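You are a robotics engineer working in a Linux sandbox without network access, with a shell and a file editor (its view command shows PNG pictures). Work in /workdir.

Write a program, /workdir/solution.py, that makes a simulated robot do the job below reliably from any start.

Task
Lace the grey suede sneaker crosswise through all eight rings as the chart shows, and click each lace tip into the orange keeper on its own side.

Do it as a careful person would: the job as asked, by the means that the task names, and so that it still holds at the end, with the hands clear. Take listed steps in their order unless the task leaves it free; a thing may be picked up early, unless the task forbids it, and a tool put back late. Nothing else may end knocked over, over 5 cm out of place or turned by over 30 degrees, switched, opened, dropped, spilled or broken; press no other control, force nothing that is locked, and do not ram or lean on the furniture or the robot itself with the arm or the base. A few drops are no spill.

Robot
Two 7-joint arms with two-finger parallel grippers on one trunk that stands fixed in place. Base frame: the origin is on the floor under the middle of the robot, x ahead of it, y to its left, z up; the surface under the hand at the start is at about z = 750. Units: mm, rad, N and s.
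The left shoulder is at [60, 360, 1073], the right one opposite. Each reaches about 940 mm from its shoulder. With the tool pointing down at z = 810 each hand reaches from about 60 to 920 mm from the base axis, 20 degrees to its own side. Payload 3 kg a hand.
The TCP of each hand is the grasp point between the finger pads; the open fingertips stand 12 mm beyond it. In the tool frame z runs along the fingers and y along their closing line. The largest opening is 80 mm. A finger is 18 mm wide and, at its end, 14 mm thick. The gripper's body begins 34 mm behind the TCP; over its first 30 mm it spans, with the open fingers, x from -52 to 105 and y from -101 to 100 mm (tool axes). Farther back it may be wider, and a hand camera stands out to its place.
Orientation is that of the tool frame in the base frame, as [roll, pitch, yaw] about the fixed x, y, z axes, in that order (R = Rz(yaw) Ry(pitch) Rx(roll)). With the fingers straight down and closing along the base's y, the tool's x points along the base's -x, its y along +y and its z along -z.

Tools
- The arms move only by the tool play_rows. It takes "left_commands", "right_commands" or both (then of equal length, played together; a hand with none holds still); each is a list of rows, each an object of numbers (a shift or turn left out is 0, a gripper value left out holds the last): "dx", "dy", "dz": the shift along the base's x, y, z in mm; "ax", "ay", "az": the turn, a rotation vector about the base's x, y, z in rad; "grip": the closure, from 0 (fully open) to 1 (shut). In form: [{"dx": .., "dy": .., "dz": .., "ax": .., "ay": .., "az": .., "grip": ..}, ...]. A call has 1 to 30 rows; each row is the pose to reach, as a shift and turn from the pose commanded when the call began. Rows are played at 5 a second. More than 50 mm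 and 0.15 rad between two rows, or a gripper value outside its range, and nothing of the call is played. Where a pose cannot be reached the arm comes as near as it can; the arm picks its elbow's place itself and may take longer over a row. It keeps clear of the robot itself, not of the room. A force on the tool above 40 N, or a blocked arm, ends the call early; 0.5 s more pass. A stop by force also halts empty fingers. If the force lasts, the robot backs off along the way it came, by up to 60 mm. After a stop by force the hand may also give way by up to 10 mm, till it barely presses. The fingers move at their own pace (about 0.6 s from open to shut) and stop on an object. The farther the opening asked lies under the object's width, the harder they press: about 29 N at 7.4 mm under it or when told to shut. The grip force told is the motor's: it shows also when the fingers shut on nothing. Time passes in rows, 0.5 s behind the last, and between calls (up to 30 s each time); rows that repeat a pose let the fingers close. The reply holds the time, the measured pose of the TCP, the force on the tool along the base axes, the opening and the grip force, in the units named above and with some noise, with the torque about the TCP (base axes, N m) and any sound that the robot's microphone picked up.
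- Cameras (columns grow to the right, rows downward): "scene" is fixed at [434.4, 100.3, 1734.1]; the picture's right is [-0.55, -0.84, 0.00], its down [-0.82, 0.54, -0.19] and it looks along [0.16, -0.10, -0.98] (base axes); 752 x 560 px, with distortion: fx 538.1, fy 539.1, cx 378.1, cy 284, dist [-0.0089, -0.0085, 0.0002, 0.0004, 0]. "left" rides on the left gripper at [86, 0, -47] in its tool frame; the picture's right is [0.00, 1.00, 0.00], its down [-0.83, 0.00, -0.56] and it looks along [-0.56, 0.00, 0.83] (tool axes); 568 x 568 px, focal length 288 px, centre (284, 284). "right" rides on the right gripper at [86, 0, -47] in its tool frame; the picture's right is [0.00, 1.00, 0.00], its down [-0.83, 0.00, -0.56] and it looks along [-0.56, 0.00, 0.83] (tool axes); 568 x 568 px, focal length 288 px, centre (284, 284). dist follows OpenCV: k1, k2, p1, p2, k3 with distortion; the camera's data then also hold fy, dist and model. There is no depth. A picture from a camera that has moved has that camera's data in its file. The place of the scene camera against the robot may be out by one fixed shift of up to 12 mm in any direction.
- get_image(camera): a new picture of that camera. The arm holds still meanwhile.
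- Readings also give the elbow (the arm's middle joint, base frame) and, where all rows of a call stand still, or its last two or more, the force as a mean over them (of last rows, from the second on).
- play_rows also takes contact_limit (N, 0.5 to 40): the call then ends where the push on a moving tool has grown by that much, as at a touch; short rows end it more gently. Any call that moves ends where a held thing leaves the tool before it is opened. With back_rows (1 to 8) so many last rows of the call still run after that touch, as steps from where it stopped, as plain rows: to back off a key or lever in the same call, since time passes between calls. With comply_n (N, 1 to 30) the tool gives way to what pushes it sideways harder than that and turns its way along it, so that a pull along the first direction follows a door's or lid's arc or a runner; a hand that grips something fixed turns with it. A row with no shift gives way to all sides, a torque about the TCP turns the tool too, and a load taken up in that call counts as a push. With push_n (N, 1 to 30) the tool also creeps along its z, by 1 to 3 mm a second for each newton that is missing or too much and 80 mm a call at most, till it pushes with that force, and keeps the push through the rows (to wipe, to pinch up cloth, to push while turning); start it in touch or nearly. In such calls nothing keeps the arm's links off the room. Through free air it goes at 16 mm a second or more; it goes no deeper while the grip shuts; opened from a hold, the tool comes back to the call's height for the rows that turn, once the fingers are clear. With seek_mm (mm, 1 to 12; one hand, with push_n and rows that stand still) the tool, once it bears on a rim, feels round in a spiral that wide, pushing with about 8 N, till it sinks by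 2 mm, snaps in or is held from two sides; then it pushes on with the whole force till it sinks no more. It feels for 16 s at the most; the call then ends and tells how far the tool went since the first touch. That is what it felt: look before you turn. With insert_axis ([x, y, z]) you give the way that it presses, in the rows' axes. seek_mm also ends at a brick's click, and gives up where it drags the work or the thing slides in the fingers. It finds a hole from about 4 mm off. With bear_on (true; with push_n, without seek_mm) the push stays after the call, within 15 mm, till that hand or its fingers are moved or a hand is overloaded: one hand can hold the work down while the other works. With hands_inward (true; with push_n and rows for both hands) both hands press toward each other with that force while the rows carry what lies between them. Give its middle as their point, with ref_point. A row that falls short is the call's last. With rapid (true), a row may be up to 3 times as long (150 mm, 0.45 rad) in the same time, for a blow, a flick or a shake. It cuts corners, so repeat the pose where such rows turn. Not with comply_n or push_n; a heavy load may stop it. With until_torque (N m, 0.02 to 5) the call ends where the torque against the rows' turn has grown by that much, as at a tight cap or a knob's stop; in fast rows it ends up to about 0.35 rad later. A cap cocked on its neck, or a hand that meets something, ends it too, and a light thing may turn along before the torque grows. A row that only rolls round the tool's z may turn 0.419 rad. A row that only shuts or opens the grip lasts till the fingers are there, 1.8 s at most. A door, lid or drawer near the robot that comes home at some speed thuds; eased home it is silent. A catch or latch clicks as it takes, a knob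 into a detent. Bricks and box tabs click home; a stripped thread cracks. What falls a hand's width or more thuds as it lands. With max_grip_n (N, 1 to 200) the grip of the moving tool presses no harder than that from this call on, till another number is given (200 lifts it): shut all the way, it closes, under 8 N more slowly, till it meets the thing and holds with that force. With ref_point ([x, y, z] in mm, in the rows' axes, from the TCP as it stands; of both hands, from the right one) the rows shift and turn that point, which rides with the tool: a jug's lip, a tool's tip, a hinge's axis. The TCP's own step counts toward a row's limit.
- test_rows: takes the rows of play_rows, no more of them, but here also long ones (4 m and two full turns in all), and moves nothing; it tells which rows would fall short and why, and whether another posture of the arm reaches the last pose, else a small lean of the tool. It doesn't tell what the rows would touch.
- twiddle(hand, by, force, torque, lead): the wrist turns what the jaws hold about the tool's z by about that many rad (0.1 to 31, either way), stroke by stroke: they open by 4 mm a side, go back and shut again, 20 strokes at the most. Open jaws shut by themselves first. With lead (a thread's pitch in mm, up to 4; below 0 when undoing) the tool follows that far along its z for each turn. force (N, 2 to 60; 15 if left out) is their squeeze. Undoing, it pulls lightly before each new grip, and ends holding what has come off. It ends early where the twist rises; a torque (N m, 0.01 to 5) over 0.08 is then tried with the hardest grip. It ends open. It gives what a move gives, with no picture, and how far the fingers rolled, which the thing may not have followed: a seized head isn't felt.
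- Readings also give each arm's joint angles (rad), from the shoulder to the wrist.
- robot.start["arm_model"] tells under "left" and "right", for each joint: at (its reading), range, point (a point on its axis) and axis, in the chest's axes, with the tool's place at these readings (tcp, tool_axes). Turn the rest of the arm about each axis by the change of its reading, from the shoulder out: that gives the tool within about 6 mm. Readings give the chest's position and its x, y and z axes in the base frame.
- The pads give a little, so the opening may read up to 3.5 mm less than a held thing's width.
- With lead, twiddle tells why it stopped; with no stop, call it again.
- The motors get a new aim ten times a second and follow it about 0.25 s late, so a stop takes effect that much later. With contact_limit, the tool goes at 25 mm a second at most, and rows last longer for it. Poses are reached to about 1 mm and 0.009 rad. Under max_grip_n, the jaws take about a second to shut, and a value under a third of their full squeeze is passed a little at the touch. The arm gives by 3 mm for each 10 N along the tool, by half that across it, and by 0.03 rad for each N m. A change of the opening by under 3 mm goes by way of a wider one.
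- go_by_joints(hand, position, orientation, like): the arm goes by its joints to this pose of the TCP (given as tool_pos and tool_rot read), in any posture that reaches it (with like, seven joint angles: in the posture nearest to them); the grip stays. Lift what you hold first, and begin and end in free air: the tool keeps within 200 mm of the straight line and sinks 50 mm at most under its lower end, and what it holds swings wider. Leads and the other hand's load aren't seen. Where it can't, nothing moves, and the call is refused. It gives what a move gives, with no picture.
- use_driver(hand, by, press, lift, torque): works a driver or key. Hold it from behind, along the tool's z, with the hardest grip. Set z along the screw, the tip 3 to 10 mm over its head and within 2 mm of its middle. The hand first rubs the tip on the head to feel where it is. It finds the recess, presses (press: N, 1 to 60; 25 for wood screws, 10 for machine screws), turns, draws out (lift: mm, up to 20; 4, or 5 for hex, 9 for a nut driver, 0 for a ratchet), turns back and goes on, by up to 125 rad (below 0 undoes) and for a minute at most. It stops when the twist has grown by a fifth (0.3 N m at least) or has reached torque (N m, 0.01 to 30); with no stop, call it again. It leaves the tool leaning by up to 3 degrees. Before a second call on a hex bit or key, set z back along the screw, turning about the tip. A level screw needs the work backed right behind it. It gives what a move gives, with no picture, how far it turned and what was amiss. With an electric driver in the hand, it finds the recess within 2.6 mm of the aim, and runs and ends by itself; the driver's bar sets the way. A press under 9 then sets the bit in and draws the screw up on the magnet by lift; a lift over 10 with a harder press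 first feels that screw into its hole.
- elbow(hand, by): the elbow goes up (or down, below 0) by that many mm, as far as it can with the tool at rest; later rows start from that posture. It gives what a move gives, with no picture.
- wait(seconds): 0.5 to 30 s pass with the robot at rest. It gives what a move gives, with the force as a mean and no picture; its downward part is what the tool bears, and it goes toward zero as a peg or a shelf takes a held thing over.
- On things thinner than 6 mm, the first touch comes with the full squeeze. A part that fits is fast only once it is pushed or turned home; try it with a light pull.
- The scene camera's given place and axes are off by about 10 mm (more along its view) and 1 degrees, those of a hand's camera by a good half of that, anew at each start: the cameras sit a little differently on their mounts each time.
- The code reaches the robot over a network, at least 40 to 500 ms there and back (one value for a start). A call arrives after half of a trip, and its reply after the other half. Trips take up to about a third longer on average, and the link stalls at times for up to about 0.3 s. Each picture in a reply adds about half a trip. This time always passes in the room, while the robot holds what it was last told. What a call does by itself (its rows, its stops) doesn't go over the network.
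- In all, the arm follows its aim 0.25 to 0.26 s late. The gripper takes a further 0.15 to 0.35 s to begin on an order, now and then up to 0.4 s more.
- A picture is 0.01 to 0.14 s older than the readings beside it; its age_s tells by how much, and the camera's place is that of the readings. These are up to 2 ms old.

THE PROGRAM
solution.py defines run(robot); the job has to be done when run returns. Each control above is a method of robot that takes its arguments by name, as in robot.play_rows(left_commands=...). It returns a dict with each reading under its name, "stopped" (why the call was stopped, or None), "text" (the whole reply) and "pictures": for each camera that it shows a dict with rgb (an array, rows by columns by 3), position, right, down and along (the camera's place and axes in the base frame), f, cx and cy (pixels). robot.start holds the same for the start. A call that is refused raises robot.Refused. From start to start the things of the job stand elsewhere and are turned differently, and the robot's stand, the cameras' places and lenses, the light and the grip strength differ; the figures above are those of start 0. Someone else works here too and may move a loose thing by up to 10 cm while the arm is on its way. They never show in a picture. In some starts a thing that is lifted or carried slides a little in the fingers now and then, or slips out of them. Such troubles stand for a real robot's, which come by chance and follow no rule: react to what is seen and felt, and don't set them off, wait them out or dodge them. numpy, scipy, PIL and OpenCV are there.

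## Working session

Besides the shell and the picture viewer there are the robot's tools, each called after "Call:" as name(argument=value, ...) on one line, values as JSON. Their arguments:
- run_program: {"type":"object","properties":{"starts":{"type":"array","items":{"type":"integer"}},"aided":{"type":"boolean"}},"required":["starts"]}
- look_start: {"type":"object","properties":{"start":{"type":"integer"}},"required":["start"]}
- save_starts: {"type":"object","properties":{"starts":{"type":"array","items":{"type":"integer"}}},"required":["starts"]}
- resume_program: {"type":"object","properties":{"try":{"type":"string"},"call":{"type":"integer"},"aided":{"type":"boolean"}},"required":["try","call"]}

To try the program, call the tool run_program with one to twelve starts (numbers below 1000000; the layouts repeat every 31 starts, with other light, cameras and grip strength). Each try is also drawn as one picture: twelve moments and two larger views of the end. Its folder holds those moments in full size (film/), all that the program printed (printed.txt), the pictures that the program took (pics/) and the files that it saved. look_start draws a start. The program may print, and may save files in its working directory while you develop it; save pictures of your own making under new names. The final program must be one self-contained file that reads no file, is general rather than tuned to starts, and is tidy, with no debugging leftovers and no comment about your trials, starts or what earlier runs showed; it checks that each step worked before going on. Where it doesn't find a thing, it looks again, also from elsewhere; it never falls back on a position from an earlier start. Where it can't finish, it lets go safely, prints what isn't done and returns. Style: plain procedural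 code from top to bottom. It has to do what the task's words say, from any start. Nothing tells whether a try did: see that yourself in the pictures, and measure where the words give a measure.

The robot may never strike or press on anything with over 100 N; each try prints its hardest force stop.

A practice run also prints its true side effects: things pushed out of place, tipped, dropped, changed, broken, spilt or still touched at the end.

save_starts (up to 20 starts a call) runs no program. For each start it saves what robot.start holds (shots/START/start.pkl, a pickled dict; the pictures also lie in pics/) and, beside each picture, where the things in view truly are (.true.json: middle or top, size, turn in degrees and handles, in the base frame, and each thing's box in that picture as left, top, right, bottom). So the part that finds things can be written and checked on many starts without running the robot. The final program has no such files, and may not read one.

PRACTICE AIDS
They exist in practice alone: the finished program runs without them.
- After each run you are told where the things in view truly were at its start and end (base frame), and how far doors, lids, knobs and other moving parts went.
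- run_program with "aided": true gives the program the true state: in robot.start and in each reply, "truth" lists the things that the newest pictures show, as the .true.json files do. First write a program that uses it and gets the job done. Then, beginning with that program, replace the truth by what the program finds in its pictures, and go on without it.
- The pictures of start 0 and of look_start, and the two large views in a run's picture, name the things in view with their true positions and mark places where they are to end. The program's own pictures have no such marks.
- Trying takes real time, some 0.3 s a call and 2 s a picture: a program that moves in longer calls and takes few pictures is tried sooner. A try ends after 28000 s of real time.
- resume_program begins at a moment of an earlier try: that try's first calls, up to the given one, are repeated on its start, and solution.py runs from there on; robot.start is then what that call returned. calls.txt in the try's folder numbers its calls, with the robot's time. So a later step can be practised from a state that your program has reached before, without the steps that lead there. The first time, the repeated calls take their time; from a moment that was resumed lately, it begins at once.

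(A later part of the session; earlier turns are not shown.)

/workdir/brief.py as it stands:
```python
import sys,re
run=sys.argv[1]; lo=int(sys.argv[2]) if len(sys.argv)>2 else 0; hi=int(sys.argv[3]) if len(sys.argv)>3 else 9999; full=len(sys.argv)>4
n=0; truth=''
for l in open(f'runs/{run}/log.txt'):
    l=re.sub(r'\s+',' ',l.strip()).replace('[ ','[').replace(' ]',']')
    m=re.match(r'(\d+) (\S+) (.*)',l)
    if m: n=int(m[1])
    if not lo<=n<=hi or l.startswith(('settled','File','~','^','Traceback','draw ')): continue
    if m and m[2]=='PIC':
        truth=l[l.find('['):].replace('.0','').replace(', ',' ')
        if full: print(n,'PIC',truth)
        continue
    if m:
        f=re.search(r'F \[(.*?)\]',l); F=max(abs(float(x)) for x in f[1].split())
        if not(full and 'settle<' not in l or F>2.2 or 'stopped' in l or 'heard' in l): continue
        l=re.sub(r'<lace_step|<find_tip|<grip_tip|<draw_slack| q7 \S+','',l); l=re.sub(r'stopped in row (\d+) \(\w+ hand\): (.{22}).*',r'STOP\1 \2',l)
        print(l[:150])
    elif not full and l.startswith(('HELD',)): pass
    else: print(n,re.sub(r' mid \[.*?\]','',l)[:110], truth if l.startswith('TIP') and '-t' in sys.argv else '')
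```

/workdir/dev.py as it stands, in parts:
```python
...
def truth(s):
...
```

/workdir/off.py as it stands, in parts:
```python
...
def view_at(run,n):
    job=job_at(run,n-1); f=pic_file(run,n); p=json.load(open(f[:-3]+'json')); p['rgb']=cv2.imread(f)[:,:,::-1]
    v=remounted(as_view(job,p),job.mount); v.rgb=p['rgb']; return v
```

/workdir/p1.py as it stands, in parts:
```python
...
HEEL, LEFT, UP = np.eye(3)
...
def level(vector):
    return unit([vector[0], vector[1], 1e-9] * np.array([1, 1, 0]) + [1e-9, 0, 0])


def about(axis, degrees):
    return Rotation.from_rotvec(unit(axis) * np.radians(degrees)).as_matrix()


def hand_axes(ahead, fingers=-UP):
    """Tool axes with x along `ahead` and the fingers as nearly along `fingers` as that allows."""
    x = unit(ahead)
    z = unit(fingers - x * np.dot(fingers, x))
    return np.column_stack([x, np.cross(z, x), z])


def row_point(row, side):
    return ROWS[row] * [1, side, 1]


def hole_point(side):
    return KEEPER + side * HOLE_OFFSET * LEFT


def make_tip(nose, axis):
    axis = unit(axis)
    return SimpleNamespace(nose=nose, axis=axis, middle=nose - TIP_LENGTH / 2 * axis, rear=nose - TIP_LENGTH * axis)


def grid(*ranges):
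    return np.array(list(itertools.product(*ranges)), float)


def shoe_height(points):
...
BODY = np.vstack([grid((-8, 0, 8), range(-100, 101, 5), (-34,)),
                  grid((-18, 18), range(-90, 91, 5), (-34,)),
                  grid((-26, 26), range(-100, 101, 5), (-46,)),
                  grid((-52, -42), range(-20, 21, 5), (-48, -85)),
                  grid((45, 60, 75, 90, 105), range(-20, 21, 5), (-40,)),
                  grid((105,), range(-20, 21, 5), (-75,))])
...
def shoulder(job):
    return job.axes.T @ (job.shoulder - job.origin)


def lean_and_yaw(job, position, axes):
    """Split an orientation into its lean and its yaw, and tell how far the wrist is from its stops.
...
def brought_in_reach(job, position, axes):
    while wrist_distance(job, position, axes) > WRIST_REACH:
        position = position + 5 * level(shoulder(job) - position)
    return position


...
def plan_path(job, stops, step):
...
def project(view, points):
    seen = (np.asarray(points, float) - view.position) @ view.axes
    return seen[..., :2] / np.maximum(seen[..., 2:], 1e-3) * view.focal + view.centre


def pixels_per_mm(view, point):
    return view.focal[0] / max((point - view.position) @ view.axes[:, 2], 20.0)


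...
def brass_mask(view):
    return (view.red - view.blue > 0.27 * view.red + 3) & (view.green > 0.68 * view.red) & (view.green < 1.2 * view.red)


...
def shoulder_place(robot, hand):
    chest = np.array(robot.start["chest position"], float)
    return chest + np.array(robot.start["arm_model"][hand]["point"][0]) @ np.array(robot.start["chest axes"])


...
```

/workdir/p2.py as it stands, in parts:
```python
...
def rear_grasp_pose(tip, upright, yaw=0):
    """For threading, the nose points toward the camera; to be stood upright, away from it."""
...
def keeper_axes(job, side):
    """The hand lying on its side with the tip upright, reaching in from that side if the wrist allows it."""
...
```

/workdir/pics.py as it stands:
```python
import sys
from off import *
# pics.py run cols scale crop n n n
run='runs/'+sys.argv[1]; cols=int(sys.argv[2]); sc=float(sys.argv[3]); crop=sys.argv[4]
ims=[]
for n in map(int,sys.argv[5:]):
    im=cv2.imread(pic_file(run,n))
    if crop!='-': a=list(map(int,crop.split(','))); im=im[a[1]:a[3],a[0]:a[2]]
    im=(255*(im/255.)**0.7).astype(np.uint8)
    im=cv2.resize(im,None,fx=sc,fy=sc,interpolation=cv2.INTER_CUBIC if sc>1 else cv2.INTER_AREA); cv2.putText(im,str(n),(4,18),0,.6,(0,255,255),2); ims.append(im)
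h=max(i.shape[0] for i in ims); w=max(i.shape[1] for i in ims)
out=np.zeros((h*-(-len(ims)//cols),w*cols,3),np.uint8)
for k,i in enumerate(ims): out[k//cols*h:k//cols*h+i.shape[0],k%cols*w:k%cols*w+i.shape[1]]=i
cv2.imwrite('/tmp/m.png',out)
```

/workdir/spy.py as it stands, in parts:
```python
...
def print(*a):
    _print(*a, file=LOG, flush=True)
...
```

```bash
cd /workdir && cat > ev.py <<'E'
import sys,re
# events only
for run in sys.argv[1:]:
    print('==',run); n=0; out=[]
    for l in open(f'runs/{run}/log.txt'):
        l=re.sub(r'\s+',' ',l.strip()).replace('[ ','[').replace(' ]',']')
        m=re.match(r'(\d+) (\S+) (\S*)',l)
        if m:
            n=int(m[1])
            if 'stopped in' in l and 'left the tool' not in l and not m[3].startswith('lay_down'):
                p=re.search(r'p \[(.*?)\]',l)[1].split(); out.append(f"{n}:{m[3].split('<')[0][:8]}!{'40N' if 'at 40 N (' in l else ''}({','.join(str(round(float(x))) for x in p)})")
            h=re.search(r"heard: ([^']*)",l)
            if h: out.append(f'{n}:heard {h[1]}')
        elif l.startswith('TIP'):
            m=re.match(r'TIP (\S+) rings (\d) nose \[(.*?)\]',l); p=[round(float(x)) for x in m[3].split()]
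            out.append(f"{n}:{'A' if m[1]=='1' else 'B'}{m[2]}"+('r' if p[2]>60 and 34<abs(p[1])<52 else f"({p[0]},{p[1]}{','+str(p[2]) if abs(p[2]-2)>3 else ''})"))
        elif l.startswith('DRAWN'): out.append('len'+l.split()[-1])
        elif l.startswith(('Trying','While','The tip','Not done','unseen')) or 'Error' in l: out.append(f'\n  {n}: **{l[:90]}\n ')
    print(' '.join(out))
E
python3 ev.py 018_start{0,7,21,9}
```

```text
== 018_start0
58:A0(-158,135) 79:A0r 
  82: **Trying again: the arm does not reach its pose.
  91:A0r 109:A1(-100,-200) 113:grip_tip!(-107,-169,13) 135:A1r 152:A2(-74,155) 
  160: **Trying again: the fingers missed the tip.
  169:A2(-74,142) 180:draw_sla!(-78,121,547) len456 196:A2r 214:A3(-22,-152) 239:A3r 257:A4(-60,151) 271:draw_sla!(-53,122,406) len306 280:B0(-157,-135) 301:B0r 321:B1(-158,156) 339:B1(-204,206) 362:B1r 380:B2(-76,-155,7) 401:B2(-71,-180) 411:draw_sla!(-68,-121,545) len454 427:B2r 446:B3(-65,151) 449:grip_tip!(-55,120,13) 469:B3r 486:B4(-45,-198) 499:draw_sla!(-41,-124,436) len332 
  550: **Trying again: the tip does not click into the keeper.
  
  557: **The tip could not be laid down: the tip slipped out of the fingers.
 
== 018_start7
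59:A0(-158,135) 62:grip_tip!(-124,135,13) 81:A0r 99:A1(-192,-129) 114:put_thro!(-84,10,103) 124:put_thro!(-86,6,104) 134:put_thro!(-87,3,105) 
  136: **Trying again: the tip does not go through the ring.
  152:A1(-99,-242) 173:A1r 190:A2(-78,172) 192:grip_tip!(-77,139,13) 199:draw_sla!(-78,122,558) len467 218:A2r 235:A3(-22,-156) 257:A3r 273:A4(-26,159) 
  274: **Trying again: a pose was out of reach.
  285:A4(-30,158) 
  286: **Trying again: a pose was out of reach.
 
== 018_start21
58:A0(-158,135) 78:A0r 96:A1(-101,-203,8) 114:A1(-145,-228,6) 133:A1(-108,-245) 156:A1r 173:A2(-77,154) 183:draw_sla!(-77,124,545) len455 201:A2r 219:A3(-105,-202) 244:A3r 262:A4(-24,159) 273:draw_sla!(-42,124,406) len304 282:B0(-158,-135) 306:B0r 310:grip_tip!(-101,46,89) 322:B1(-113,160) 348:B1r 366:B2(-75,-161) 
  373: **Trying again: the fingers missed the tip.
  382:B2(-67,-149) 387:grip_tip!(-66,-131,17) 
  389: **Trying again: the fingers missed the tip.
  398:B2(-60,-143) 408:draw_sla!(-64,-120,545) len455 423:B2r 428:grip_tip!(-49,45,107) 440:B3(-36,168) 470:B3r 491:B4(-85,-151) 496:grip_tip!(-82,-148,12) 508:B4(-102,-207) 519:draw_sla!(-93,-125,380) len286 532:click_in!(-5,-22,146) 551:click_in!(-8,-24,146) 552:click_in!(-8,-24,146) 560:click_in!(-7,-21,138) 571:click_in!(-4,-24,146) 
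  572: **Trying again: the tip does not click into the keeper.
 
== 018_start9
62:A0(-157,135) 84:A0r 90:grip_tip!(-94,-49,84) 102:A1(-103,-204) 126:A1r 143:A2(-79,146) 152:draw_sla!(-78,122,548) 152:heard thud 
  152: **Trying again: the tip slipped out of the fingers.
  170:A2(-44,94) 175:grip_tip!(-43,126,18) 
  175: **Trying again: something is in the way of the fingers.
  184:A2(-51,94) 190:grip_tip!(-45,106,17) 
  192: **Trying again: the fingers missed the tip.
 
```

```bash
cd /workdir && python3 ev.py 018_start{12,17,25,3}
```

```text
== 018_start12
58:A0(-157,135) 79:A0r 87:grip_tip!(-102,-45,84) 99:A1(-100,-203) 124:A1r 141:A2(-116,149) 153:draw_sla!(-96,119,555) len464 166:put_thro!(-60,-10,117) 182:A2r 199:A3(-22,-153) 224:A3r 242:A4(-110,150) 255:draw_sla!(-92,118,417) len321 264:B0(-157,-135) 267:grip_tip!(-124,-135,12) 290:B0r 
  293: **Trying again: the arm does not reach its pose.
  302:B0r 311:draw_out!(-98,53,90) 313:draw_out!(-94,64,93) 315:draw_out!(-100,56,94) 325:B1(-181,137,6) 342:B1(-236,177) 368:B1r 377:draw_out!(-70,-62,100) 387:B2(-72,-154) 390:grip_tip!(-71,-122,18) 
  390: **Trying again: something is in the way of the fingers.
  399:B2(-73,-154) 402:grip_tip!(-74,-120,12) 409:draw_sla!(-77,-125,554) len463 424:B2r 441:B3(-134,146,6) 446:grip_tip!(-132,140,12) 458:B3(-191,188) 483:B3r 511:B4(-64,-201,-2) 522:draw_sla!(-68,-123,424) len319 532:click_in!(0,-30,154) 533:click_in!(0,-31,154) 534:click_in!(0,-31,154) 535:click_in!(0,-31,154) 536:click_in!(1,-32,154) 540:click_in!(-1,-27,154) 541:click_in!(-2,-28,154) 542:click_in!(-2,-27,154) 543:click_in!(-2,-28,154) 544:click_in!(-3,-28,153) 548:click_in!(0,-33,154) 549:click_in!(-1,-34,154) 550:click_in!(0,-33,154) 551:click_in!(0,-34,153) 552:click_in!(0,-34,153) 556:click_in!(-2,-32,153)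 557:click_in!(-3,-31,153) 558:click_in!(-3,-31,153) 559:click_in!(-3,-31,153) 560:click_in!(-3,-32,153) 567:click_in!(2,-31,153) 568:click_in!(2,-31,153) 571:click_in!(2,-32,144) 
  572: **Trying again: the tip does not click into the keeper.
 
== 018_start17
59:A0(-157,135) 85:A0r 91:grip_tip!(-99,-47,83) 103:A1(-191,-128) 132:A1r 150:A2(-78,158) 178:A2(-69,-278) 187:grip_tip!(-101,-272,13) 
  189: **Trying again: the fingers missed the tip.
  209:A2(-69,-278) 215:grip_tip!(-100,-273,13) 
  217: **Trying again: the fingers missed the tip.
  237:A2(-69,-278) 242:grip_tip!(-95,-274,13) 
  244: **Trying again: the fingers missed the tip.
 
== 018_start25
60:A0(-157,135) 69:grip_tip!(-152,136,13) 81:A0(-290,126) 101:A0r 117:A1(-103,-203) 138:A1r 155:A2(-172,131) 164:draw_sla!(-92,116,558) len466 179:A2r 195:A3(-25,-158) 215:A3r 
  217: **Trying again: there is no free place on the table.
  228:A3r 
  230: **Trying again: there is no free place on the table.
  241:A3r 
  243: **Trying again: there is no free place on the table.
 
== 018_start3
57:A0(-157,135) 77:A0r 96:A1(-102,-203,7) 113:A1(-148,-238,6) 130:A1(-102,-234,9) 148:A1(-145,-242) 174:A1r 192:A2(-77,161) 202:draw_sla!(-83,122,548) len456 
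  208: **Trying again: the tip has slid in the fingers.
  224:A2(-73,255) 
  236: **Trying again: the tip has slid in the fingers.
  252:A2(-76,256) 
  265: **Trying again: the tip has slid in the fingers.
 
```

```bash
cd /workdir && python3 brief.py 018_start0 486 557 f | cut -c1-125 | awk 'NR<=34 || NR>58'; python3 brief.py 018_start12 511 536 f | cut -c1-125
```

```text
486 PIC [([-208 265 3] 90) ([-43 -181 3] 90)]
486 TIP -1 rings 4 nose [-45. -198.2 2.3] axis [-19. -98. 0.] len 35.5 
487 t831 grip_tip p [-43.3 -162.7 165.4] az 105 F [-0.3 0.4 0.2] w 15.4
488 t834 grip_tip p [-38. -165.2 27.4] az 71 F [-0.7 -0.5 0.1] w 15.4
490 t837 grip_tip p [-42.1 -164.7 15.6] az 72 F [-0.7 0. 0.5] w 15.4
491 t838 grip_tip p [-39.5 -167.8 15.8] az 71 F [-0.5 0.3 0.7] w 15.4
492 t839 grip_tip p [-39.9 -167. 16.1] az 71 F [-0. -0.2 0.5] w 15.4
493 t840 grip_tip p [-39. -166.6 14.2] az 71 F [-0. 0.4 1.6] w 15.4
494 t841 grip_tip p [-39.3 -166.7 14.2] az 71 F [-0.2 0.5 0.1] w 4.7
495 t842 grip_tip p [-39.3 -166.7 14.2] az 71 F [-0. 0.4 0.1] w 4.7
495 HELD [-27.8 0. 19.7] [-97. 0. 25.] 
496 t849 draw_slack p [-40. -162.8 159.6] az 71 F [-0.1 0. 0.3] w 4.7
497 t856 draw_slack p [-40.4 -139. 306.] az 71 F [0.6 0.9 -0.7] w 4.7
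498 t860 draw_slack p [-41.8 -123.5 396.7] az 71 F [0.8 0. -0.3] w 4.7
499 t865 draw_slack p [-40.6 -124.1 435.6] az 71 F [-0.6 0.5 -1.1] w 3.5 STOP21 the force on the tool 
499 DRAWN 4 len 332 
500 t868 click_in p [-45.8 -118. 251.7] az 114 F [-0.3 0.6 0.3] w 3.5
501 t870 survey_shoe<click_in p [1. -61.5 233.3] az 114 F [-0.1 -0.3 -0.4] w 3.5
502 PIC [([-210 263 3] 90) ([2 -65 212] 145)]
502 shoe [1.9 0.9 0.] 0.71 2.1 
503 t875 click_in p [-2.1 -26.1 180.3] az 89 F [0.3 -0.3 -0.5] w 3.5
504 t876 click_in p [0.9 -24.9 163.9] az 90 F [-0.1 -0.5 -0.1] w 3.5
509 t883 click_in p [-0. -25.1 148.7] az 89 F [0.2 0.4 0.1] w 3.5
510 t884 click_in p [-0.7 -24.2 147.8] az 90 F [0.4 -0. -0.3] w 3.5
511 t885 click_in p [0.1 -24.9 145.8] az 89 F [0.6 0.3 0.] w 3.5
512 t887 click_in p [-0.8 -25.1 143.7] az 89 F [-0.3 -0.2 -0.2] w 3.5
513 t888 click_in p [0.2 -25.6 142.] az 90 F [0.4 -0.7 0.7] w 3.5
514 t889 click_in p [0.1 -25.3 141.2] az 90 F [1. -1.7 2.5] w 3.5
515 t891 click_in p [-0.7 -20.2 159.7] az 88 F [-0.5 -0.1 0.1] w 3.5
518 t896 click_in p [-1.6 -23.6 150.3] az 88 F [0.1 0.5 0.2] w 3.5
519 t897 click_in p [-0.4 -21.8 147.1] az 90 F [0. 0.2 -0.6] w 3.5
520 t898 click_in p [1.6 -23.2 144.6] az 90 F [-0.1 -1.1 0.8] w 3.5
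521 t900 click_in p [1.2 -22.1 143.4] az 88 F [-0. 0.4 0.7] w 3.5
522 t901 click_in p [-0.7 -21.5 141.2] az 90 F [-0.5 0.7 1.4] w 3.5
551 t944 let_go p [2.9 -24.3 165.4] az 90 F [0.2 -0.5 0.5] w 3.5
552 t950 free_spot<let_go p [-57.6 -148.8 228.3] az -131 F [-0.3 0.4 0.4] w 3.5
553 t952 free_spot<let_go p [-75.1 -183.4 249.4] az -90 F [-0.8 0.4 0.1] w 3.5
554 PIC [([-213 265 3] 90) ([-75 -179 228] 149)]
555 t957 lay_down<let_go p [-54.1 -146.8 185.5] az 128 F [-0.1 0. 0.6] w 3.5
556 t963 lay_down<let_go p [-66.2 -217.5 30.9] az 78 F [-0.8 0.1 1.4] w 3.5
557 t964 lay_down<let_go p [-66.3 -221.7 25.6] az 78 F [0.4 0.3 -0.2] w 0.0 STOP4 the held thing left th
557 The tip could not be laid down: the tip slipped out of the fingers. 
511 PIC [([-298 190 3] 90) ([-69 -184 3] 90)]
511 TIP -1 rings 4 nose [-63.6 -201.1 -2.] axis [14. -99. -4.] len 35.5 
512 t1032 grip_tip p [-71.9 -166.8 164.7] az 133 F [1. -0.9 -0.1] w 15.6
513 t1034 grip_tip p [-69.9 -167.3 29.9] az 106 F [1.3 -0.8 0.4] w 15.6
516 t1039 grip_tip p [-68.1 -169.4 15.5] az 106 F [0.7 -0.9 0.7] w 15.6
517 t1042 grip_tip p [-68.2 -169.3 15.9] az 106 F [0.6 0.3 0.3] w 4.8
518 t1044 grip_tip p [-68.2 -169.3 15.9] az 106 F [0.6 0.3 0.6] w 4.2
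518 HELD [-26.4 -0. 25.5] [-96. -0. 29.] 
519 t1050 draw_slack p [-67.6 -165.3 165.] az 106 F [0.4 0. -0.2] w 4.2
520 t1057 draw_slack p [-69.4 -140.4 312.] az 105 F [-0.4 0. -0.1] w 4.2
521 t1062 draw_slack p [-69.2 -123.5 398.2] az 105 F [-0. -0.3 -0.2] w 4.2
522 t1066 draw_slack p [-68. -123. 424.5] az 105 F [0.5 0.4 -1.5] w 4.2 STOP15 the force on the tool 
522 DRAWN 4 len 319 
523 t1069 click_in p [-43.8 -121.4 250.5] az 113 F [-0. -0.3 -0.6] w 4.2
524 t1071 survey_shoe<click_in p [-2.1 -60.1 236.] az 113 F [-0.8 -0. -0.5] w 4.2
525 PIC [([-302 185 3] 90) ([0 -67 221] 78)]
525 shoe [-0. -0.3 0.] 0.02 0.3 
526 t1076 click_in p [0.7 -30.4 179.8] az 88 F [0.2 -0.2 0.1] w 3.9
527 t1078 click_in p [-0.8 -31.6 162.4] az 88 F [-0.4 0.9 0.3] w 3.9
531 t1085 click_in p [-0.2 -31.2 154.] az 89 F [1. -0.9 7.] w 3.9
532 t1087 click_in p [0.2 -30.5 154.] az 87 F [-0.5 0.5 0.7] w 3.9 STOP6 the force on the tool 
533 t1089 click_in p [0.2 -30.9 154.] az 87 F [-0.1 0.5 1.5] w 3.9 STOP5 the force on the tool 
534 t1091 click_in p [0.5 -31. 153.9] az 88 F [-0.7 -0.7 1.1] w 3.9 STOP6 the force on the tool 
535 t1093 click_in p [0.5 -31.4 154.1] az 88 F [-0.9 0.4 1.5] w 3.9 STOP6 the force on the tool 
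536 t1095 click_in p [0.7 -31.6 154.] az 88 F [0.2 0.2 1.8] w 3.9 STOP6 the force on the tool 
```

```bash
cd /workdir && cat kin.py | head -80; cat tmp/kik.py | head -50
```

```text
import numpy as np
from scipy.spatial.transform import Rotation
def rodr(a,t):
    K=np.array([[0,-a[2],a[1]],[a[2],0,-a[0]],[-a[1],a[0],0]]); return np.eye(3)+np.sin(t)*K+(1-np.cos(t))*K@K
def fk(m,q):
    R=np.eye(3); t=np.zeros(3); ax=[]; pts=[]
    for a,p,d in zip(np.array(m['axis']),np.array(m['point']),q-np.array(m['at'])):
        a=a/np.linalg.norm(a); ax.append(R@a); pts.append(R@p+t)
        Ri=rodr(a,d); t=t+R@(p-Ri@p); R=R@Ri
    P=R@m['tcp']+t; Rt=R@np.array(m['tool_axes']).T
    ax=np.array(ax); J=np.vstack([np.cross(ax,P-np.array(pts)).T,ax.T*300])
    return P+[0,0,1073],Rt,J,np.array(pts)+[0,0,1073]
def ik(m,p,R,q):
    lo,hi=np.array(m['range']).T; q=np.clip(np.array(q,float),lo+.03,hi-.03)
    for i in range(80):
        P,Rt,J,_=fk(m,q); e=np.r_[p-P,300*Rotation.from_matrix(R@Rt.T).as_rotvec()]
        n=np.linalg.norm(e)
        if n<0.5: break
        e*=min(1,80/n); act=np.ones(7)
        for _ in range(2):
            Ja=J*act; dq=Ja.T@np.linalg.solve(Ja@Ja.T+100*np.eye(6),e)
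            bad=((q+dq<lo+.03)|(q+dq>hi-.03))
            if not bad.any(): break
            act[bad]=0
        q=np.clip(q+dq,lo+.03,hi-.03)
    return q,n
import sys; sys.path.insert(0,'.')
import pickle,numpy as np,dev,kin
from scipy.spatial.transform import Rotation as Rot, Slerp
Z=np.array([0,0,1.])
def unit(v): v=np.asarray(v,float); return v/np.linalg.norm(v)
def frame(x,z):
    z=unit(z); x=unit(np.asarray(x,float)-z*np.dot(x,z)); return np.column_stack([x,np.cross(z,x),z])
def follow(m,q,p0,R0,p1,R1,n=8):
    sl=Slerp([0,1],Rot.from_matrix([R0,R1])); worst=0
    for t in np.linspace(0,1,n+1)[1:]:
        q,e=kin.ik(m,p0+(p1-p0)*t,sl(t).as_matrix(),q); worst=max(worst,e)
        if e>5: break
    return q,worst
pitch=np.radians(float(sys.argv[1])); kind=sys.argv[2]
print('az rel. to +u:',list(range(-60,181,30)))
for s in (0,1,2,7,9,12,13,14,16,17,21,22,25,28,30):
    st=pickle.load(open(f'shots/{s}/start.pkl','rb')); o,B,a=dev.truth(s); K=o+B@[42.5,0,145]
    line=f'{s:2d} K {K[0]:.0f},{K[1]:4.0f} a {np.degrees(a):.0f} '
    for h in('left','right'):
        m=st['arm_model'][h]; line+=' | '+h[0]
        for az in range(-60,181,30):
            d=B@[np.cos(np.radians(az)),np.sin(np.radians(az)),0]
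            z=d*np.cos(pitch)-Z*np.sin(pitch)
            R=frame(Z if kind=='B' else -Z,z); Rd=frame(d if kind=='B' else -d,-Z)
            best=None
            for j7 in (-2.5,-0.8,1.0):
                q=np.array(m['at']); q[6]=j7
                q,e=kin.ik(m,K+[0,0,60],Rd,q)
                if e>2: continue
                q,e=follow(m,q,K+[0,0,60],Rd,K,R)
                if e<2:
                    pts=kin.fk(m,q)[3]; best=max(best or -999,pts[5][2]-750)
            line+=' %4s'%('-' if best is None else '%.0f'%best)
    print(line)
```

```bash
cd /workdir && cat dev.py | head -30; cat > /tmp/k2.py <<'E'
import sys; sys.path.insert(0,'/workdir')
import os; os.chdir('/workdir')
import pickle,kin,dev
import off
from off import *
def mkjob(s):
    st=pickle.load(open(f'shots/{s}/start.pkl','rb')); o,B,a=dev.truth(s)
    robot=SimpleNamespace(start=st)
    origin=o+B@[42.5,0,0]; origin[2]=750
    left,right=(np.linalg.norm((shoulder_place(robot,h)-origin)[:2]) for h in('left','right'))
    hand='left' if left<max(815,right) else 'right'
    return SimpleNamespace(robot=robot,hand=hand,shoulder=shoulder_place(robot,hand),origin=origin,axes=B,reading=dict(st),travel_height=165.,left=left,right=right)
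def setpose(job,p,R):
    job.reading[job.hand+'_tool_pos']=job.origin+job.axes@p; job.reading[job.hand+'_tool_rot']=Rotation.from_matrix(job.axes@R).as_euler('xyz')
def go(job,q,*stops):
    m=job.robot.start['arm_model'][job.hand]; worst=0
    for p,R in plan_path(job,stops,35):
        q,e=kin.ik(m,job.origin+job.axes@p,job.axes@R,q); worst=max(worst,e)
    setpose(job,*stops[-1]); return q,worst
if __name__=='__main__':
  for s in range(31):
    line=''
    for lean in (15,6):
        off.KEEPER_LEAN=lean
        for side in (-1,1):
            job=mkjob(s); m=job.robot.start['arm_model'][job.hand]; q=np.array(m['at'])
            axes=off.keeper_axes(job,side); ahead=level(axes[:,2])
            downward=hand_axes(about(UP,-25*side*(job.hand=='left'))@ahead)
            q,e0=go(job,q,(brought_in_reach(job,np.array([-45,side*120,250.]),downward),downward))
            P=hole_point(side)+16*UP-10*ahead
            q,e=go(job,q,(P+75*UP-30*ahead,axes),(P,axes))
            pts=kin.fk(m,q)[3]
            line+=' | az%4.0f e%3.0f w%4.0f q6 %.2f'%(np.degrees(np.arctan2(ahead[1],ahead[0])),max(e,e0),pts[5][2]-750,q[5])
    print('%2d %s L%.0f R%.0f'%(s,job.hand[0],job.left,job.right),line)
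  print(np.array(m['range']).round(2).tolist())
E
python3 /tmp/k2.py
```

```text
import pickle,json,numpy as np
def truth(s):
    t=sum((json.load(open(f'shots/{s}/pics/000_{c}.true.json'))['things'] for c in('scene','left','right')),[])
    sh=[x for x in t if 'sneaker' in x['name']]
    if sh: c=np.array(sh[0]['centre'][:2]); a=np.radians(sh[0]['yaw']+90)
    else:
        tp=[x for x in t if 'tip' in x['name']][:2]; a=np.radians(tp[0]['yaw']+90)
        c=np.mean([x['centre'][:2] for x in tp],0)+97*np.array([np.cos(a),np.sin(a)])
    B=np.array([[np.cos(a),-np.sin(a),0],[np.sin(a),np.cos(a),0],[0,0,1]])
    return np.array([*c,750.]),B,a
 0 l L736 R665  | az  89 e  0 w 255 q6 1.22 | az -35 e  0 w 249 q6 0.88 | az  89 e  0 w 229 q6 1.34 | az -35 e  0 w 224 q6 0.97
 1 l L765 R643  | az  81 e  0 w 251 q6 1.22 | az -43 e  0 w 246 q6 0.92 | az  81 e  0 w 225 q6 1.33 | az -43 e  0 w 221 q6 1.01
 2 l L739 R559  | az  49 e  0 w 254 q6 1.23 | az -75 e  0 w 251 q6 0.93 | az  49 e  0 w 228 q6 1.34 | az -75 e  0 w 226 q6 1.03
 3 l L770 R720  | az  65 e  0 w 250 q6 1.17 | az -59 e  0 w 246 q6 0.94 | az  65 e  0 w 224 q6 1.28 | az -59 e  0 w 221 q6 1.03
 4 l L751 R602  | az  86 e  0 w 253 q6 1.25 | az -38 e  0 w 248 q6 0.91 | az  86 e  0 w 227 q6 1.36 | az -38 e  0 w 223 q6 1.00
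 5 l L791 R692  | az  71 e  0 w 246 q6 1.14 | az -53 e  0 w 241 q6 0.92 | az  71 e  0 w 221 q6 1.23 | az -53 e  0 w 216 q6 1.00
 6 l L707 R726  | az  61 e  0 w 258 q6 1.20 | az -63 e  0 w 256 q6 0.97 | az  61 e  0 w 232 q6 1.32 | az -63 e  0 w 230 q6 1.08
 7 r L840 R616  | az -11 e  0 w 267 q6 1.20 | az -11 e  0 w 265 q6 1.15 | az -11 e  0 w 240 q6 1.36 | az -11 e  0 w 238 q6 1.28
 8 r L840 R626  | az  -7 e  0 w 266 q6 1.21 | az  -7 e  0 w 264 q6 1.15 | az  -7 e  0 w 239 q6 1.37 | az  -7 e  0 w 238 q6 1.29
 9 l L776 R771  | az  71 e  0 w 249 q6 1.15 | az -53 e  0 w 244 q6 0.93 | az  71 e  0 w 223 q6 1.25 | az -53 e  0 w 220 q6 1.01
10 l L768 R693  | az  64 e  0 w 250 q6 1.17 | az -60 e  0 w 247 q6 0.96 | az  64 e  0 w 224 q6 1.28 | az -60 e  0 w 222 q6 1.06
11 l L785 R659  | az  53 e  0 w 247 q6 1.14 | az -71 e  0 w 244 q6 0.97 | az  53 e  0 w 221 q6 1.23 | az -71 e  0 w 220 q6 1.06
12 l L794 R602  | az  86 e  0 w 247 q6 1.16 | az -38 e  0 w 238 q6 0.89 | az  86 e  0 w 221 q6 1.26 | az -38 e  0 w 214 q6 0.96
13 r L846 R597  | az  11 e  0 w 268 q6 1.34 | az  11 e  0 w 266 q6 1.23 | az  11 e  0 w 241 q6 1.51 | az  11 e  0 w 239 q6 1.37
14 l L750 R629  | az  77 e  0 w 253 q6 1.23 | az -47 e  0 w 249 q6 0.93 | az  77 e  0 w 227 q6 1.34 | az -47 e  0 w 224 q6 1.02
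15 l L720 R676  | az  61 e  0 w 256 q6 1.19 | az -63 e  0 w 254 q6 0.98 | az  61 e  0 w 230 q6 1.31 | az -63 e  0 w 229 q6 1.09
16 l L729 R773  | az  68 e  0 w 256 q6 1.18 | az -56 e  0 w 253 q6 1.00 | az  68 e  0 w 229 q6 1.30 | az -56 e  0 w 228 q6 1.11
17 l L759 R556  | az  43 e  0 w 251 q6 1.30 | az -81 e  0 w 241 q6 0.76 | az  43 e  0 w 225 q6 1.40 | az -81 e  0 w 217 q6 0.84
18 l L766 R787  | az  63 e  0 w 250 q6 1.14 | az -61 e  0 w 246 q6 0.92 | az  63 e  0 w 224 q6 1.24 | az -61 e  0 w 221 q6 1.01
19 l L706 R720  | az 100 e  0 w 259 q6 1.21 | az -24 e  0 w 253 q6 0.88 | az 100 e  0 w 232 q6 1.35 | az -24 e  0 w 228 q6 0.97
20 l L798 R726  | az  61 e  0 w 245 q6 1.14 | az -63 e  0 w 238 q6 0.90 | az  61 e  0 w 219 q6 1.23 | az -63 e  0 w 214 q6 0.98
21 l L800 R805  | az  56 e  0 w 244 q6 1.13 | az -68 e  0 w 240 q6 0.94 | az  56 e  0 w 218 q6 1.21 | az -68 e  0 w 216 q6 1.02
22 l L710 R649  | az  69 e  0 w 258 q6 1.24 | az -55 e  0 w 255 q6 0.93 | az  69 e  0 w 231 q6 1.36 | az -55 e  0 w 229 q6 1.04
23 l L756 R713  | az  65 e  0 w 252 q6 1.19 | az -59 e  0 w 247 q6 0.90 | az  65 e  0 w 226 q6 1.30 | az -59 e  0 w 223 q6 1.00
24 l L702 R634  | az  62 e  0 w 258 q6 1.26 | az -62 e  0 w 257 q6 1.01 | az  62 e  0 w 232 q6 1.39 | az -62 e  0 w 231 q6 1.12
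25 r L890 R656  | az  14 e  0 w 264 q6 1.17 | az  14 e  0 w 262 q6 1.08 | az  14 e  0 w 238 q6 1.32 | az  14 e  0 w 235 q6 1.20
26 l L753 R773  | az  67 e  0 w 253 q6 1.18 | az -57 e  0 w 249 q6 0.94 | az  67 e  0 w 227 q6 1.29 | az -57 e  0 w 224 q6 1.03
27 l L678 R625  | az  55 e  0 w 261 q6 1.25 | az -69 e  0 w 259 q6 0.96 | az  55 e  0 w 234 q6 1.38 | az -69 e  0 w 233 q6 1.08
28 l L790 R650  | az  79 e  0 w 247 q6 1.16 | az -45 e  0 w 240 q6 0.92 | az  79 e  0 w 222 q6 1.25 | az -45 e  0 w 216 q6 0.99
29 l L757 R712  | az  59 e  0 w 252 q6 1.17 | az -65 e  0 w 248 q6 0.92 | az  59 e  0 w 226 q6 1.27 | az -65 e  0 w 223 q6 1.02
30 l L731 R769  | az  83 e  0 w 256 q6 1.19 | az -41 e  0 w 252 q6 0.96 | az  83 e  0 w 230 q6 1.31 | az -41 e  0 w 227 q6 1.06
[[-2.86, 2.86], [-1.73, 1.73], [-2.86, 2.86], [0.1, 3.04], [-2.86, 2.86], [-0.58, 3.12], [-3.65, 2.08]]
```

```bash
cd /workdir && sed -i 's/^OUTLINE_TOP = .*/OUTLINE_TOP = (20, 40, 54, 68, 78, 96, 105, 108, 110, 116, 116)/' p1.py && cat > /tmp/k3.py <<'E'
exec(open('/tmp/k2.py').read().split("if __name__")[0])
def kpose(side,az,lean,depth=12):
    axes=hand_axes(UP,about(UP,az)@HEEL)@about([0,1,0],-lean)
    tip=make_tip(np.array([36.,0,2.5]),HEEL); off.KEEPER_LEAN=lean
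    p,R=off.rear_grasp_pose(tip,True); nose=R.T@(tip.nose-p)
    return hole_point(side)-depth*UP-axes@nose,axes
for lean in (8,12,15):
    out=[]
    for az in range(-40,121,10):
        p,R=kpose(-1,az,lean); pts=p+BODY@R.T
        near=np.max([shoe_height(pts+s) for s in grid((-3,0,3),(-3,0,3),(0,))],axis=0)
        out.append(round((pts[:,2]-near).min()))
    print(lean,dict(zip(range(-40,121,10),out)),p.round())
turns=range(-130,131,10)
print(' '*16,' '.join('%4d'%t for t in turns))
for s,hand in [(s,None) for s in (0,12,17,19,21,27,30,7,8,13,25)]:
    job0=mkjob(s); rad=np.degrees(np.arctan2(*(-shoulder(job0))[1::-1])); line=''
    for t in turns:
        job=mkjob(s); m=job.robot.start['arm_model'][job.hand]; q=np.array(m['at'])
        side=-1 if rad+t>0 else 1
        P,axes=kpose(side,rad+t,12); ahead=level(axes[:,2])
        best=99
        for tw in (0,-25,25,-50,50):
            job=mkjob(s); q=np.array(m['at'])
            downward=hand_axes(about(UP,tw)@ahead); pl=brought_in_reach(job,np.array([-45,side*120,250.]),downward)
            if lean_and_yaw(job,pl,downward)[2]<20: continue
            q,e0=go(job,q,(pl,downward))
            q,e=go(job,q,(P+85*UP-30*ahead,axes),(P,axes))
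            if max(e,e0)<2: best=tw; break
        line+=' %4s'%('-' if best==99 else best)
    print('%2d %s rad %3.0f    '%(s,job.hand[0],rad),line)
E
python3 /tmp/k3.py
```

```text
8 {-40: -10, -30: -10, -20: -10, -10: 5, 0: -1, 10: -1, 20: -1, 30: -1, 40: 15, 50: 22, 60: 22, 70: 30, 80: 60, 90: 98, 100: 98, 110: 30, 120: 14} [  6. -23. 143.]
12 {-40: -5, -30: -5, -20: -5, -10: 11, 0: 3, 10: 3, 20: 3, 30: 3, 40: 23, 50: 25, 60: 34, 70: 34, 80: 65, 90: 103, 100: 102, 110: 38, 120: 18} [  6. -24. 144.]
15 {-40: -1, -30: -1, -20: -1, -10: 16, 0: 7, 10: 7, 20: 7, 30: 7, 40: 28, 50: 28, 60: 36, 70: 46, 80: 69, 90: 107, 100: 98, 110: 43, 120: 21} [  6. -24. 145.]
                 -130 -120 -110 -100  -90  -80  -70  -60  -50  -40  -30  -20  -10    0   10   20   30   40   50   60   70   80   90  100  110  120  130
 0 l rad  27         -    -    -    -    0    0    0    0  -25    -   25    -    -    -    0    0    0    0    0    0    0    0    0    -    -    -    -
12 l rad  24         -    -    -    -    -    0    0    0  -25    -    -    -    -    -    0    0    0    0    0    0    0    0    -    -    -    -    -
17 l rad -19         -    -    -    -    0    0    0    0  -25    -   25    -    -    -    -    0    0    0    0    0    0    0    -    -    -    -    -
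19 l rad  38         -    -    -    0    0    0    0    0  -25    -    -    -    -    -    0    0    0    0    0    0    0    0    0    0    -    -    -
21 l rad  -6         -    -    -    -    -    0    0    0  -25    -    -  -50    -    -    0    0    0    0    0    0    0    0    -    -    -    -    -
27 l rad  -7         -    -    -    0    0    0    0    0  -25    -   25    -    -    -    0    0    0    0    0    0    0    0    0    0    -    -    -
30 l rad  21         -    -    -    -    0    0    0    0  -25    -   25    -    -    -    0    0    0    0    0    0    0    0    0    -    -    -    -
 7 r rad  51         -    0    0    0    0    0    0    0    0    0    0    0    -    -    -    -    -    -    -   25    0    0    0    0    0    0    -
 8 r rad  55         -    -    0    0    0    0    0    0    0    0    0    0    -    -    -    -    -    -    -   25    0    0    0    0    0    0    -
13 r rad  73         -    0    0    0    0    0    0    0    0    0    0    0    -    -    -    -    -  -25    -   25   25    0    0    0    0    0    0
25 r rad  76         -    -    0    0    0    0    0    0    0    0    0    0    -    -    -    -    -    -    -   25   25    0    0    0    0    -    -
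```

```bash
cd /workdir && grep -h -B1 "^hold" runs/018_start{0,7,21,9,12,17,25,3}/log.txt | grep -v "^--" | paste - - | sed -E 's/ PIC [^ ]* .*hold/ /; s/([0-9]\.[0-9])[0-9]{3,}/\1/; s/ +/ /g; s/cost /c/' | paste -sd'|' | fold -w 220; python3 brief.py 018_start7 105 136 f | grep -v "survey\|shoe" | cut -c1-120 | head -14; python3 - <<'E'
import sys; sys.path.insert(0,'/workdir')
from off import *
ims=[]
for run,n in (('018_start3',208),('018_start3',236),('018_start25',89),('018_start7',111),('018_start7',121),('018_start0',67)):
    ns=[int(l.split()[0]) for l in open(f'runs/{run}/log.txt') if ' PIC put_through' in l]
    n=min(ns,key=lambda k:abs(k-n)); v=view_at('runs/'+run,n); im=(255*(v.rgb[:,:,::-1]/255.)**.7).astype(np.uint8)
    m=brass_mask(v); im2=im.copy(); im2[m]=(255,0,255)
    c=np.hstack([im[270:440,234:334],im2[270:440,254:314]]); c=cv2.resize(c,None,fx=2.5,fy=2.5,interpolation=cv2.INTER_CUBIC); cv2.putText(c,f'{run[4:]} {n}',(4,18),0,.6,(0,255,255),2); ims.append(c)
cv2.imwrite('/tmp/m.png',np.vstack([np.hstack(ims[:3]),np.hstack(ims[3:])]))
E
```

```text
69 [2.3 0.4 1.6] -0.9 c0.9|122 [-0.2 0.1 1.7] 1.5 c0.2|186 [-0.7 -0. 1.1] -0.9 c0.1|226 [-1.7 -0.3 -2.2] 1.0 c0.8|291 [ 2.1 0.3 -0.2] 1.4 c0.5|351 [-1.6 -0.2 -0.4] -1.0 c0.3|417 [ 0.3 -0.1 -2. ] 1.6 c0.2|458 [0.7 0.1 0.1
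] -1.1 c0.1|70 [1.2 0.2 0.8] 0.0 c0.2|111 [0.5 0.1 1. ] 1.1 c0.1|120 [0.4 0.1 0.4] 0.8 c0.0|130 [-0.1 -0. 0.2] 1.0 c0.0|164 [ 0.1 0. -0.1] 1.1 c0.0|205 [0.6 0.2 1.7] -0.1 c0.3|247 [-0.2 0. 0.9] 0.8 c0.0|68 [ 2.4 0.3 -0.7
] -1.1 c0.6|146 [-1.9 -0. 5.3] 0.8 c1.5|189 [2.1 0.4 2.3] -0.8 c1.0|231 [-2.5 -0.2 2.4] 0.4 c0.8|294 [2.2 0.4 1.7] 0.7 c0.9|335 [1.6 0.3 0.3] -0.9 c0.3|414 [-0.8 0. 2.6] 0.5 c0.4|453 [ 1.8 0.1 -1.7] -1.0 c0.4|73 [ 3.6 0.
4 -0.5] -0.0 c1.4|115 [-1.8 -0.2 0.8] 0.3 c0.3|69 [ 4.9 0.6 -0.7] -1.6 c2.5|112 [-1.7 -0.2 1.3] 1.2 c0.3|159 [1.8 0.3 0.7] -1.8 c0.5|172 [1. 0.1 0. ] -1.8 c0.1|214 [-0.3 0. 1.4] 1.1 c0.1|277 [ 3.1 0.3 -1.3] 1.4 c1.0|355 
[2.8 0.4 0.5] -1.7 c0.9|415 [-1.6 -0.1 1.4] 1.7 c0.3|471 [2. 0.4 2.4] -1.5 c1.0|72 [-1.1 -0.1 0.1] 0.4 c0.1|119 [-1.1 -0.2 -0.4] -1.0 c0.2|92 [0.9 0.1 0.2] -0.7 c0.1|129 [-0.4 -0. 0.6] 0.7 c0.0|170 [ 0.2 -0.1 -1.4] -0.6 
c0.1|206 [-1.3 -0.2 -0.6] 0.9 c0.2|67 [ 1.7 0.2 -1. ] -1.075 c0.3|161 [1.8 0.3 0.7] 0.7 c0.5
105 t165 p [-169.6 -103.5 150.3] az -131 F [0.6 0. -1.1] w 3.9
106 t170 put_through p [-122.6 -134.7 192.5] az 17 F [0. -0.4 -0.1] w 3.9
107 t173 put_through p [-99.7 -150.2 216.1] az 87 F [-0.5 -0.4 -0.4] w 3.9
109 PIC [([-85 -47 195] 90) ([-139 -135 3] 90)]
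110 t179 put_through p [-93.2 -4.7 124.] az 87 F [-0.1 -0.1 0.1] w 3.9
111 PIC [([-90 6 111] 76) ([-139 -135 3] 90)]
111 hold [0.5 0.1 1.] 1.152155172413793 cost 0.1 
112 t180 put_through p [-93.9 -5.2 124.9] az 87 F [-0.5 0.6 -0.1] w 3.9
113 t182 put_through p [-86.7 -5.2 107.] az 80 F [0. -0.2 -0.1] w 3.9
114 t184 put_through p [-84.2 9.6 103.] az 80 F [-0.5 0.5 0.4] w 3.9 STOP9 the force on the tool 
115 t186 put_through p [-86.6 -5.6 107.2] az 80 F [0.6 1.1 -0.6] w 3.9
116 t188 put_through p [-94.8 4. 135.5] az 80 F [-0.5 0.3 -0.3] w 3.9
118 PIC [([-84 -46 195] 90) ([-139 -135 3] 90)]
119 t193 put_through p [-94.1 -6.2 123.2] az 87 F [-0.7 -0.3 -0.2] w 3.9
```

View /tmp/m.png

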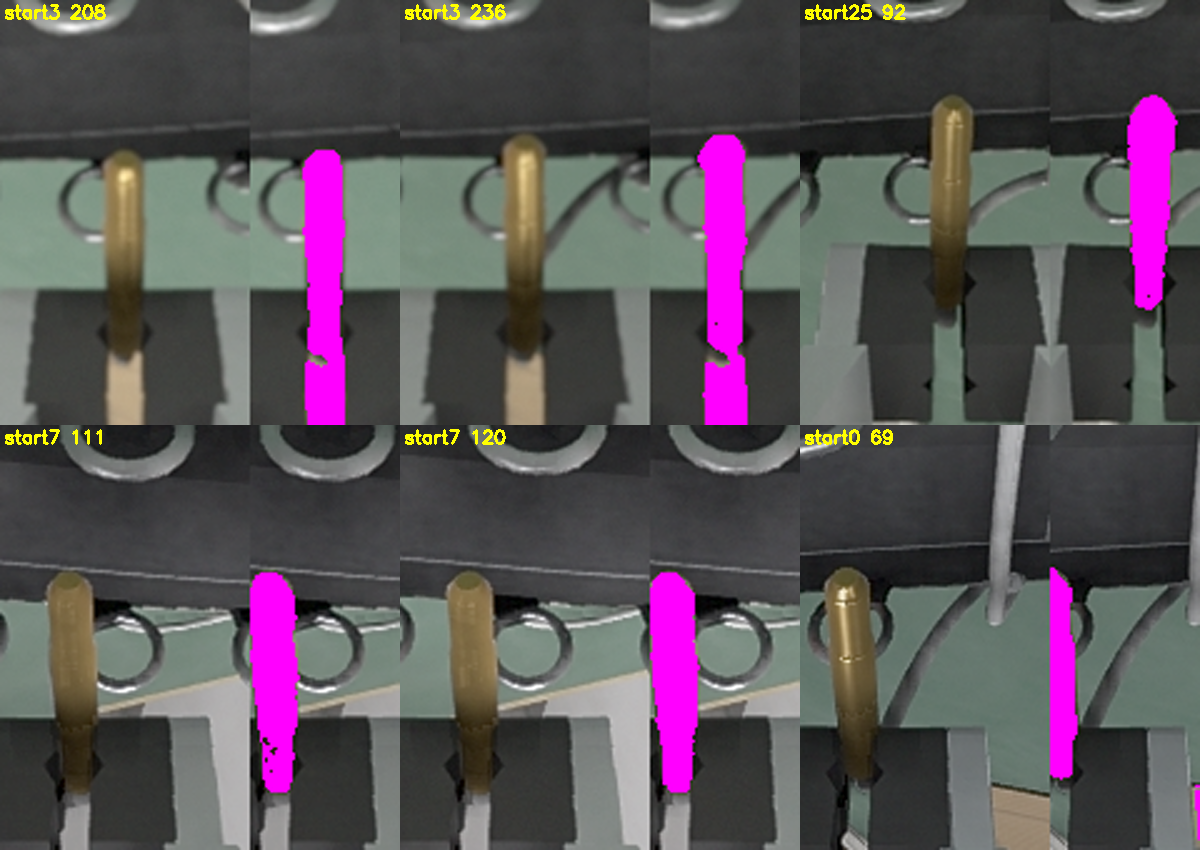

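```bash
cd /workdir && grep -E "^(113|114|123|124|133|134|166|167) t" runs/018_start7/log.txt | cut -c1-330 | sed 's/; the commanded.*//'; python3 pics.py 018_start7 3 0.8 60,60,520,460 109 118 128 149 151 171 2>&1 | tail -1; grep -n " PIC " runs/018_start7/log.txt | awk '{print $1}' | sed 's/.*://' | paste -sd' '
```

```text
113 t182 put_through p [-86.7  -5.2 107. ] az 80 F [ 0.  -0.2 -0.1] w 3.9 q7 -2.79  
114 t184 put_through p [-84.2   9.6 103. ] az 80 F [-0.5  0.5  0.4] w 3.9 q7 -2.78 stopped in row 9 (right hand): the force on the tool changed by as much as was asked
123 t198 settle<settle<put_through p [-87.2  -4.9 106.6] az 80 F [-0.4  0.2  0. ] w 3.9 q7 -2.78  
124 t200 put_through p [-85.7   6.4 104. ] az 80 F [-0.8 -0.1  0.8] w 3.9 q7 -2.78 stopped in row 7 (right hand): the force on the tool changed by as much as was asked
133 t213 settle<settle<put_through p [-89.   -5.3 105.7] az 80 F [0.2 0.1 0.2] w 3.9 q7 -2.77  
134 t215 put_through p [-87.4   3.  104.6] az 80 F [ 0.6 -0.4  0.8] w 3.9 q7 -2.77 stopped in row 5 (right hand): the force on the tool changed by as much as was asked
166 t274 put_through p [-87.6  -3.9 108.3] az 80 F [-0.5 -0.4 -0.7] w 4.1 q7 -2.73  
167 t277 put_through p [-82.3  17.5 104.9] az 80 F [ 0.4 -0.   0.6] w 4.1 q7 -2.75  
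ValueError: 149 is not in list
3 5 7 9 11 13 15 17 19 21 23 26 28 30 32 34 36 39 41 43 45 47 49 51 53 55 57 59 68 70 79 81 83 97 99 109 111 118 120 128 130 140 148 150 152 162 164 171 173 175 188 190 203 205 216 218 220 233 235 245 247 255 257 259 271 273 280 283 285 292
```

```bash
cd /workdir && python3 pics.py 018_start7 3 0.9 60,30,520,430 109 118 128 162 171 173
```

```text
(no output)
```

View /tmp/m.png

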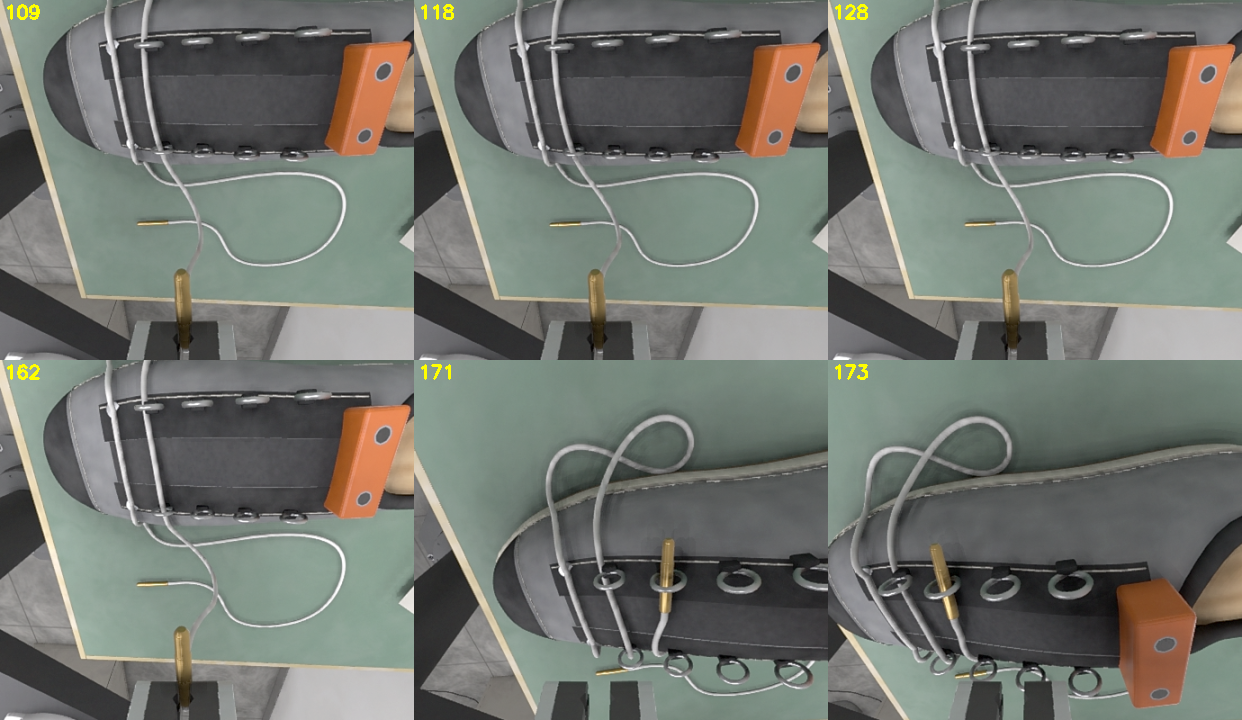

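```bash
cd /workdir && python3 - <<'E'
import sys; sys.path.insert(0,'/workdir')
from off import *
ims=[]
for s in (7,0,21,9,12,17,25,3):
    run=f'runs/018_start{s}'; L=open(run+'/log.txt').read().split('\n')
    i=[k for k,l in enumerate(L) if 'TIP 1 rings 0' in l and abs(float(re.search(r'nose \[(.*?)\]',l)[1].split()[2])-80)<8][0]
    n=int(L[i-1].split()[0]); 
    m=int([l for l in L[i:] if ' PIC survey' in l][0].split()[0])
    for k in (n,m):
        v=view_at(run,k); c=project(v,row_point(1,1)).astype(int); im=(255*(v.rgb[:,:,::-1]/255.)**.7).astype(np.uint8)
        r=int(20*pixels_per_mm(v,row_point(1,1))); im=cv2.copyMakeBorder(im,200,200,200,200,0); c+=200
        c=np.clip(c,r,968-r)
        im=cv2.resize(im[c[1]-r:c[1]+r,c[0]-r:c[0]+r],(200,200),interpolation=cv2.INTER_CUBIC); cv2.putText(im,f'{s} {k}',(4,18),0,.6,(0,255,255),2); ims.append(im)
cv2.imwrite('/tmp/m.png',np.vstack([np.hstack(ims[1::2][:4]+ims[0::2][:2]),np.hstack(ims[1::2][4:]+ims[0::2][2:4])]))
E
```

```text
(no output)
```

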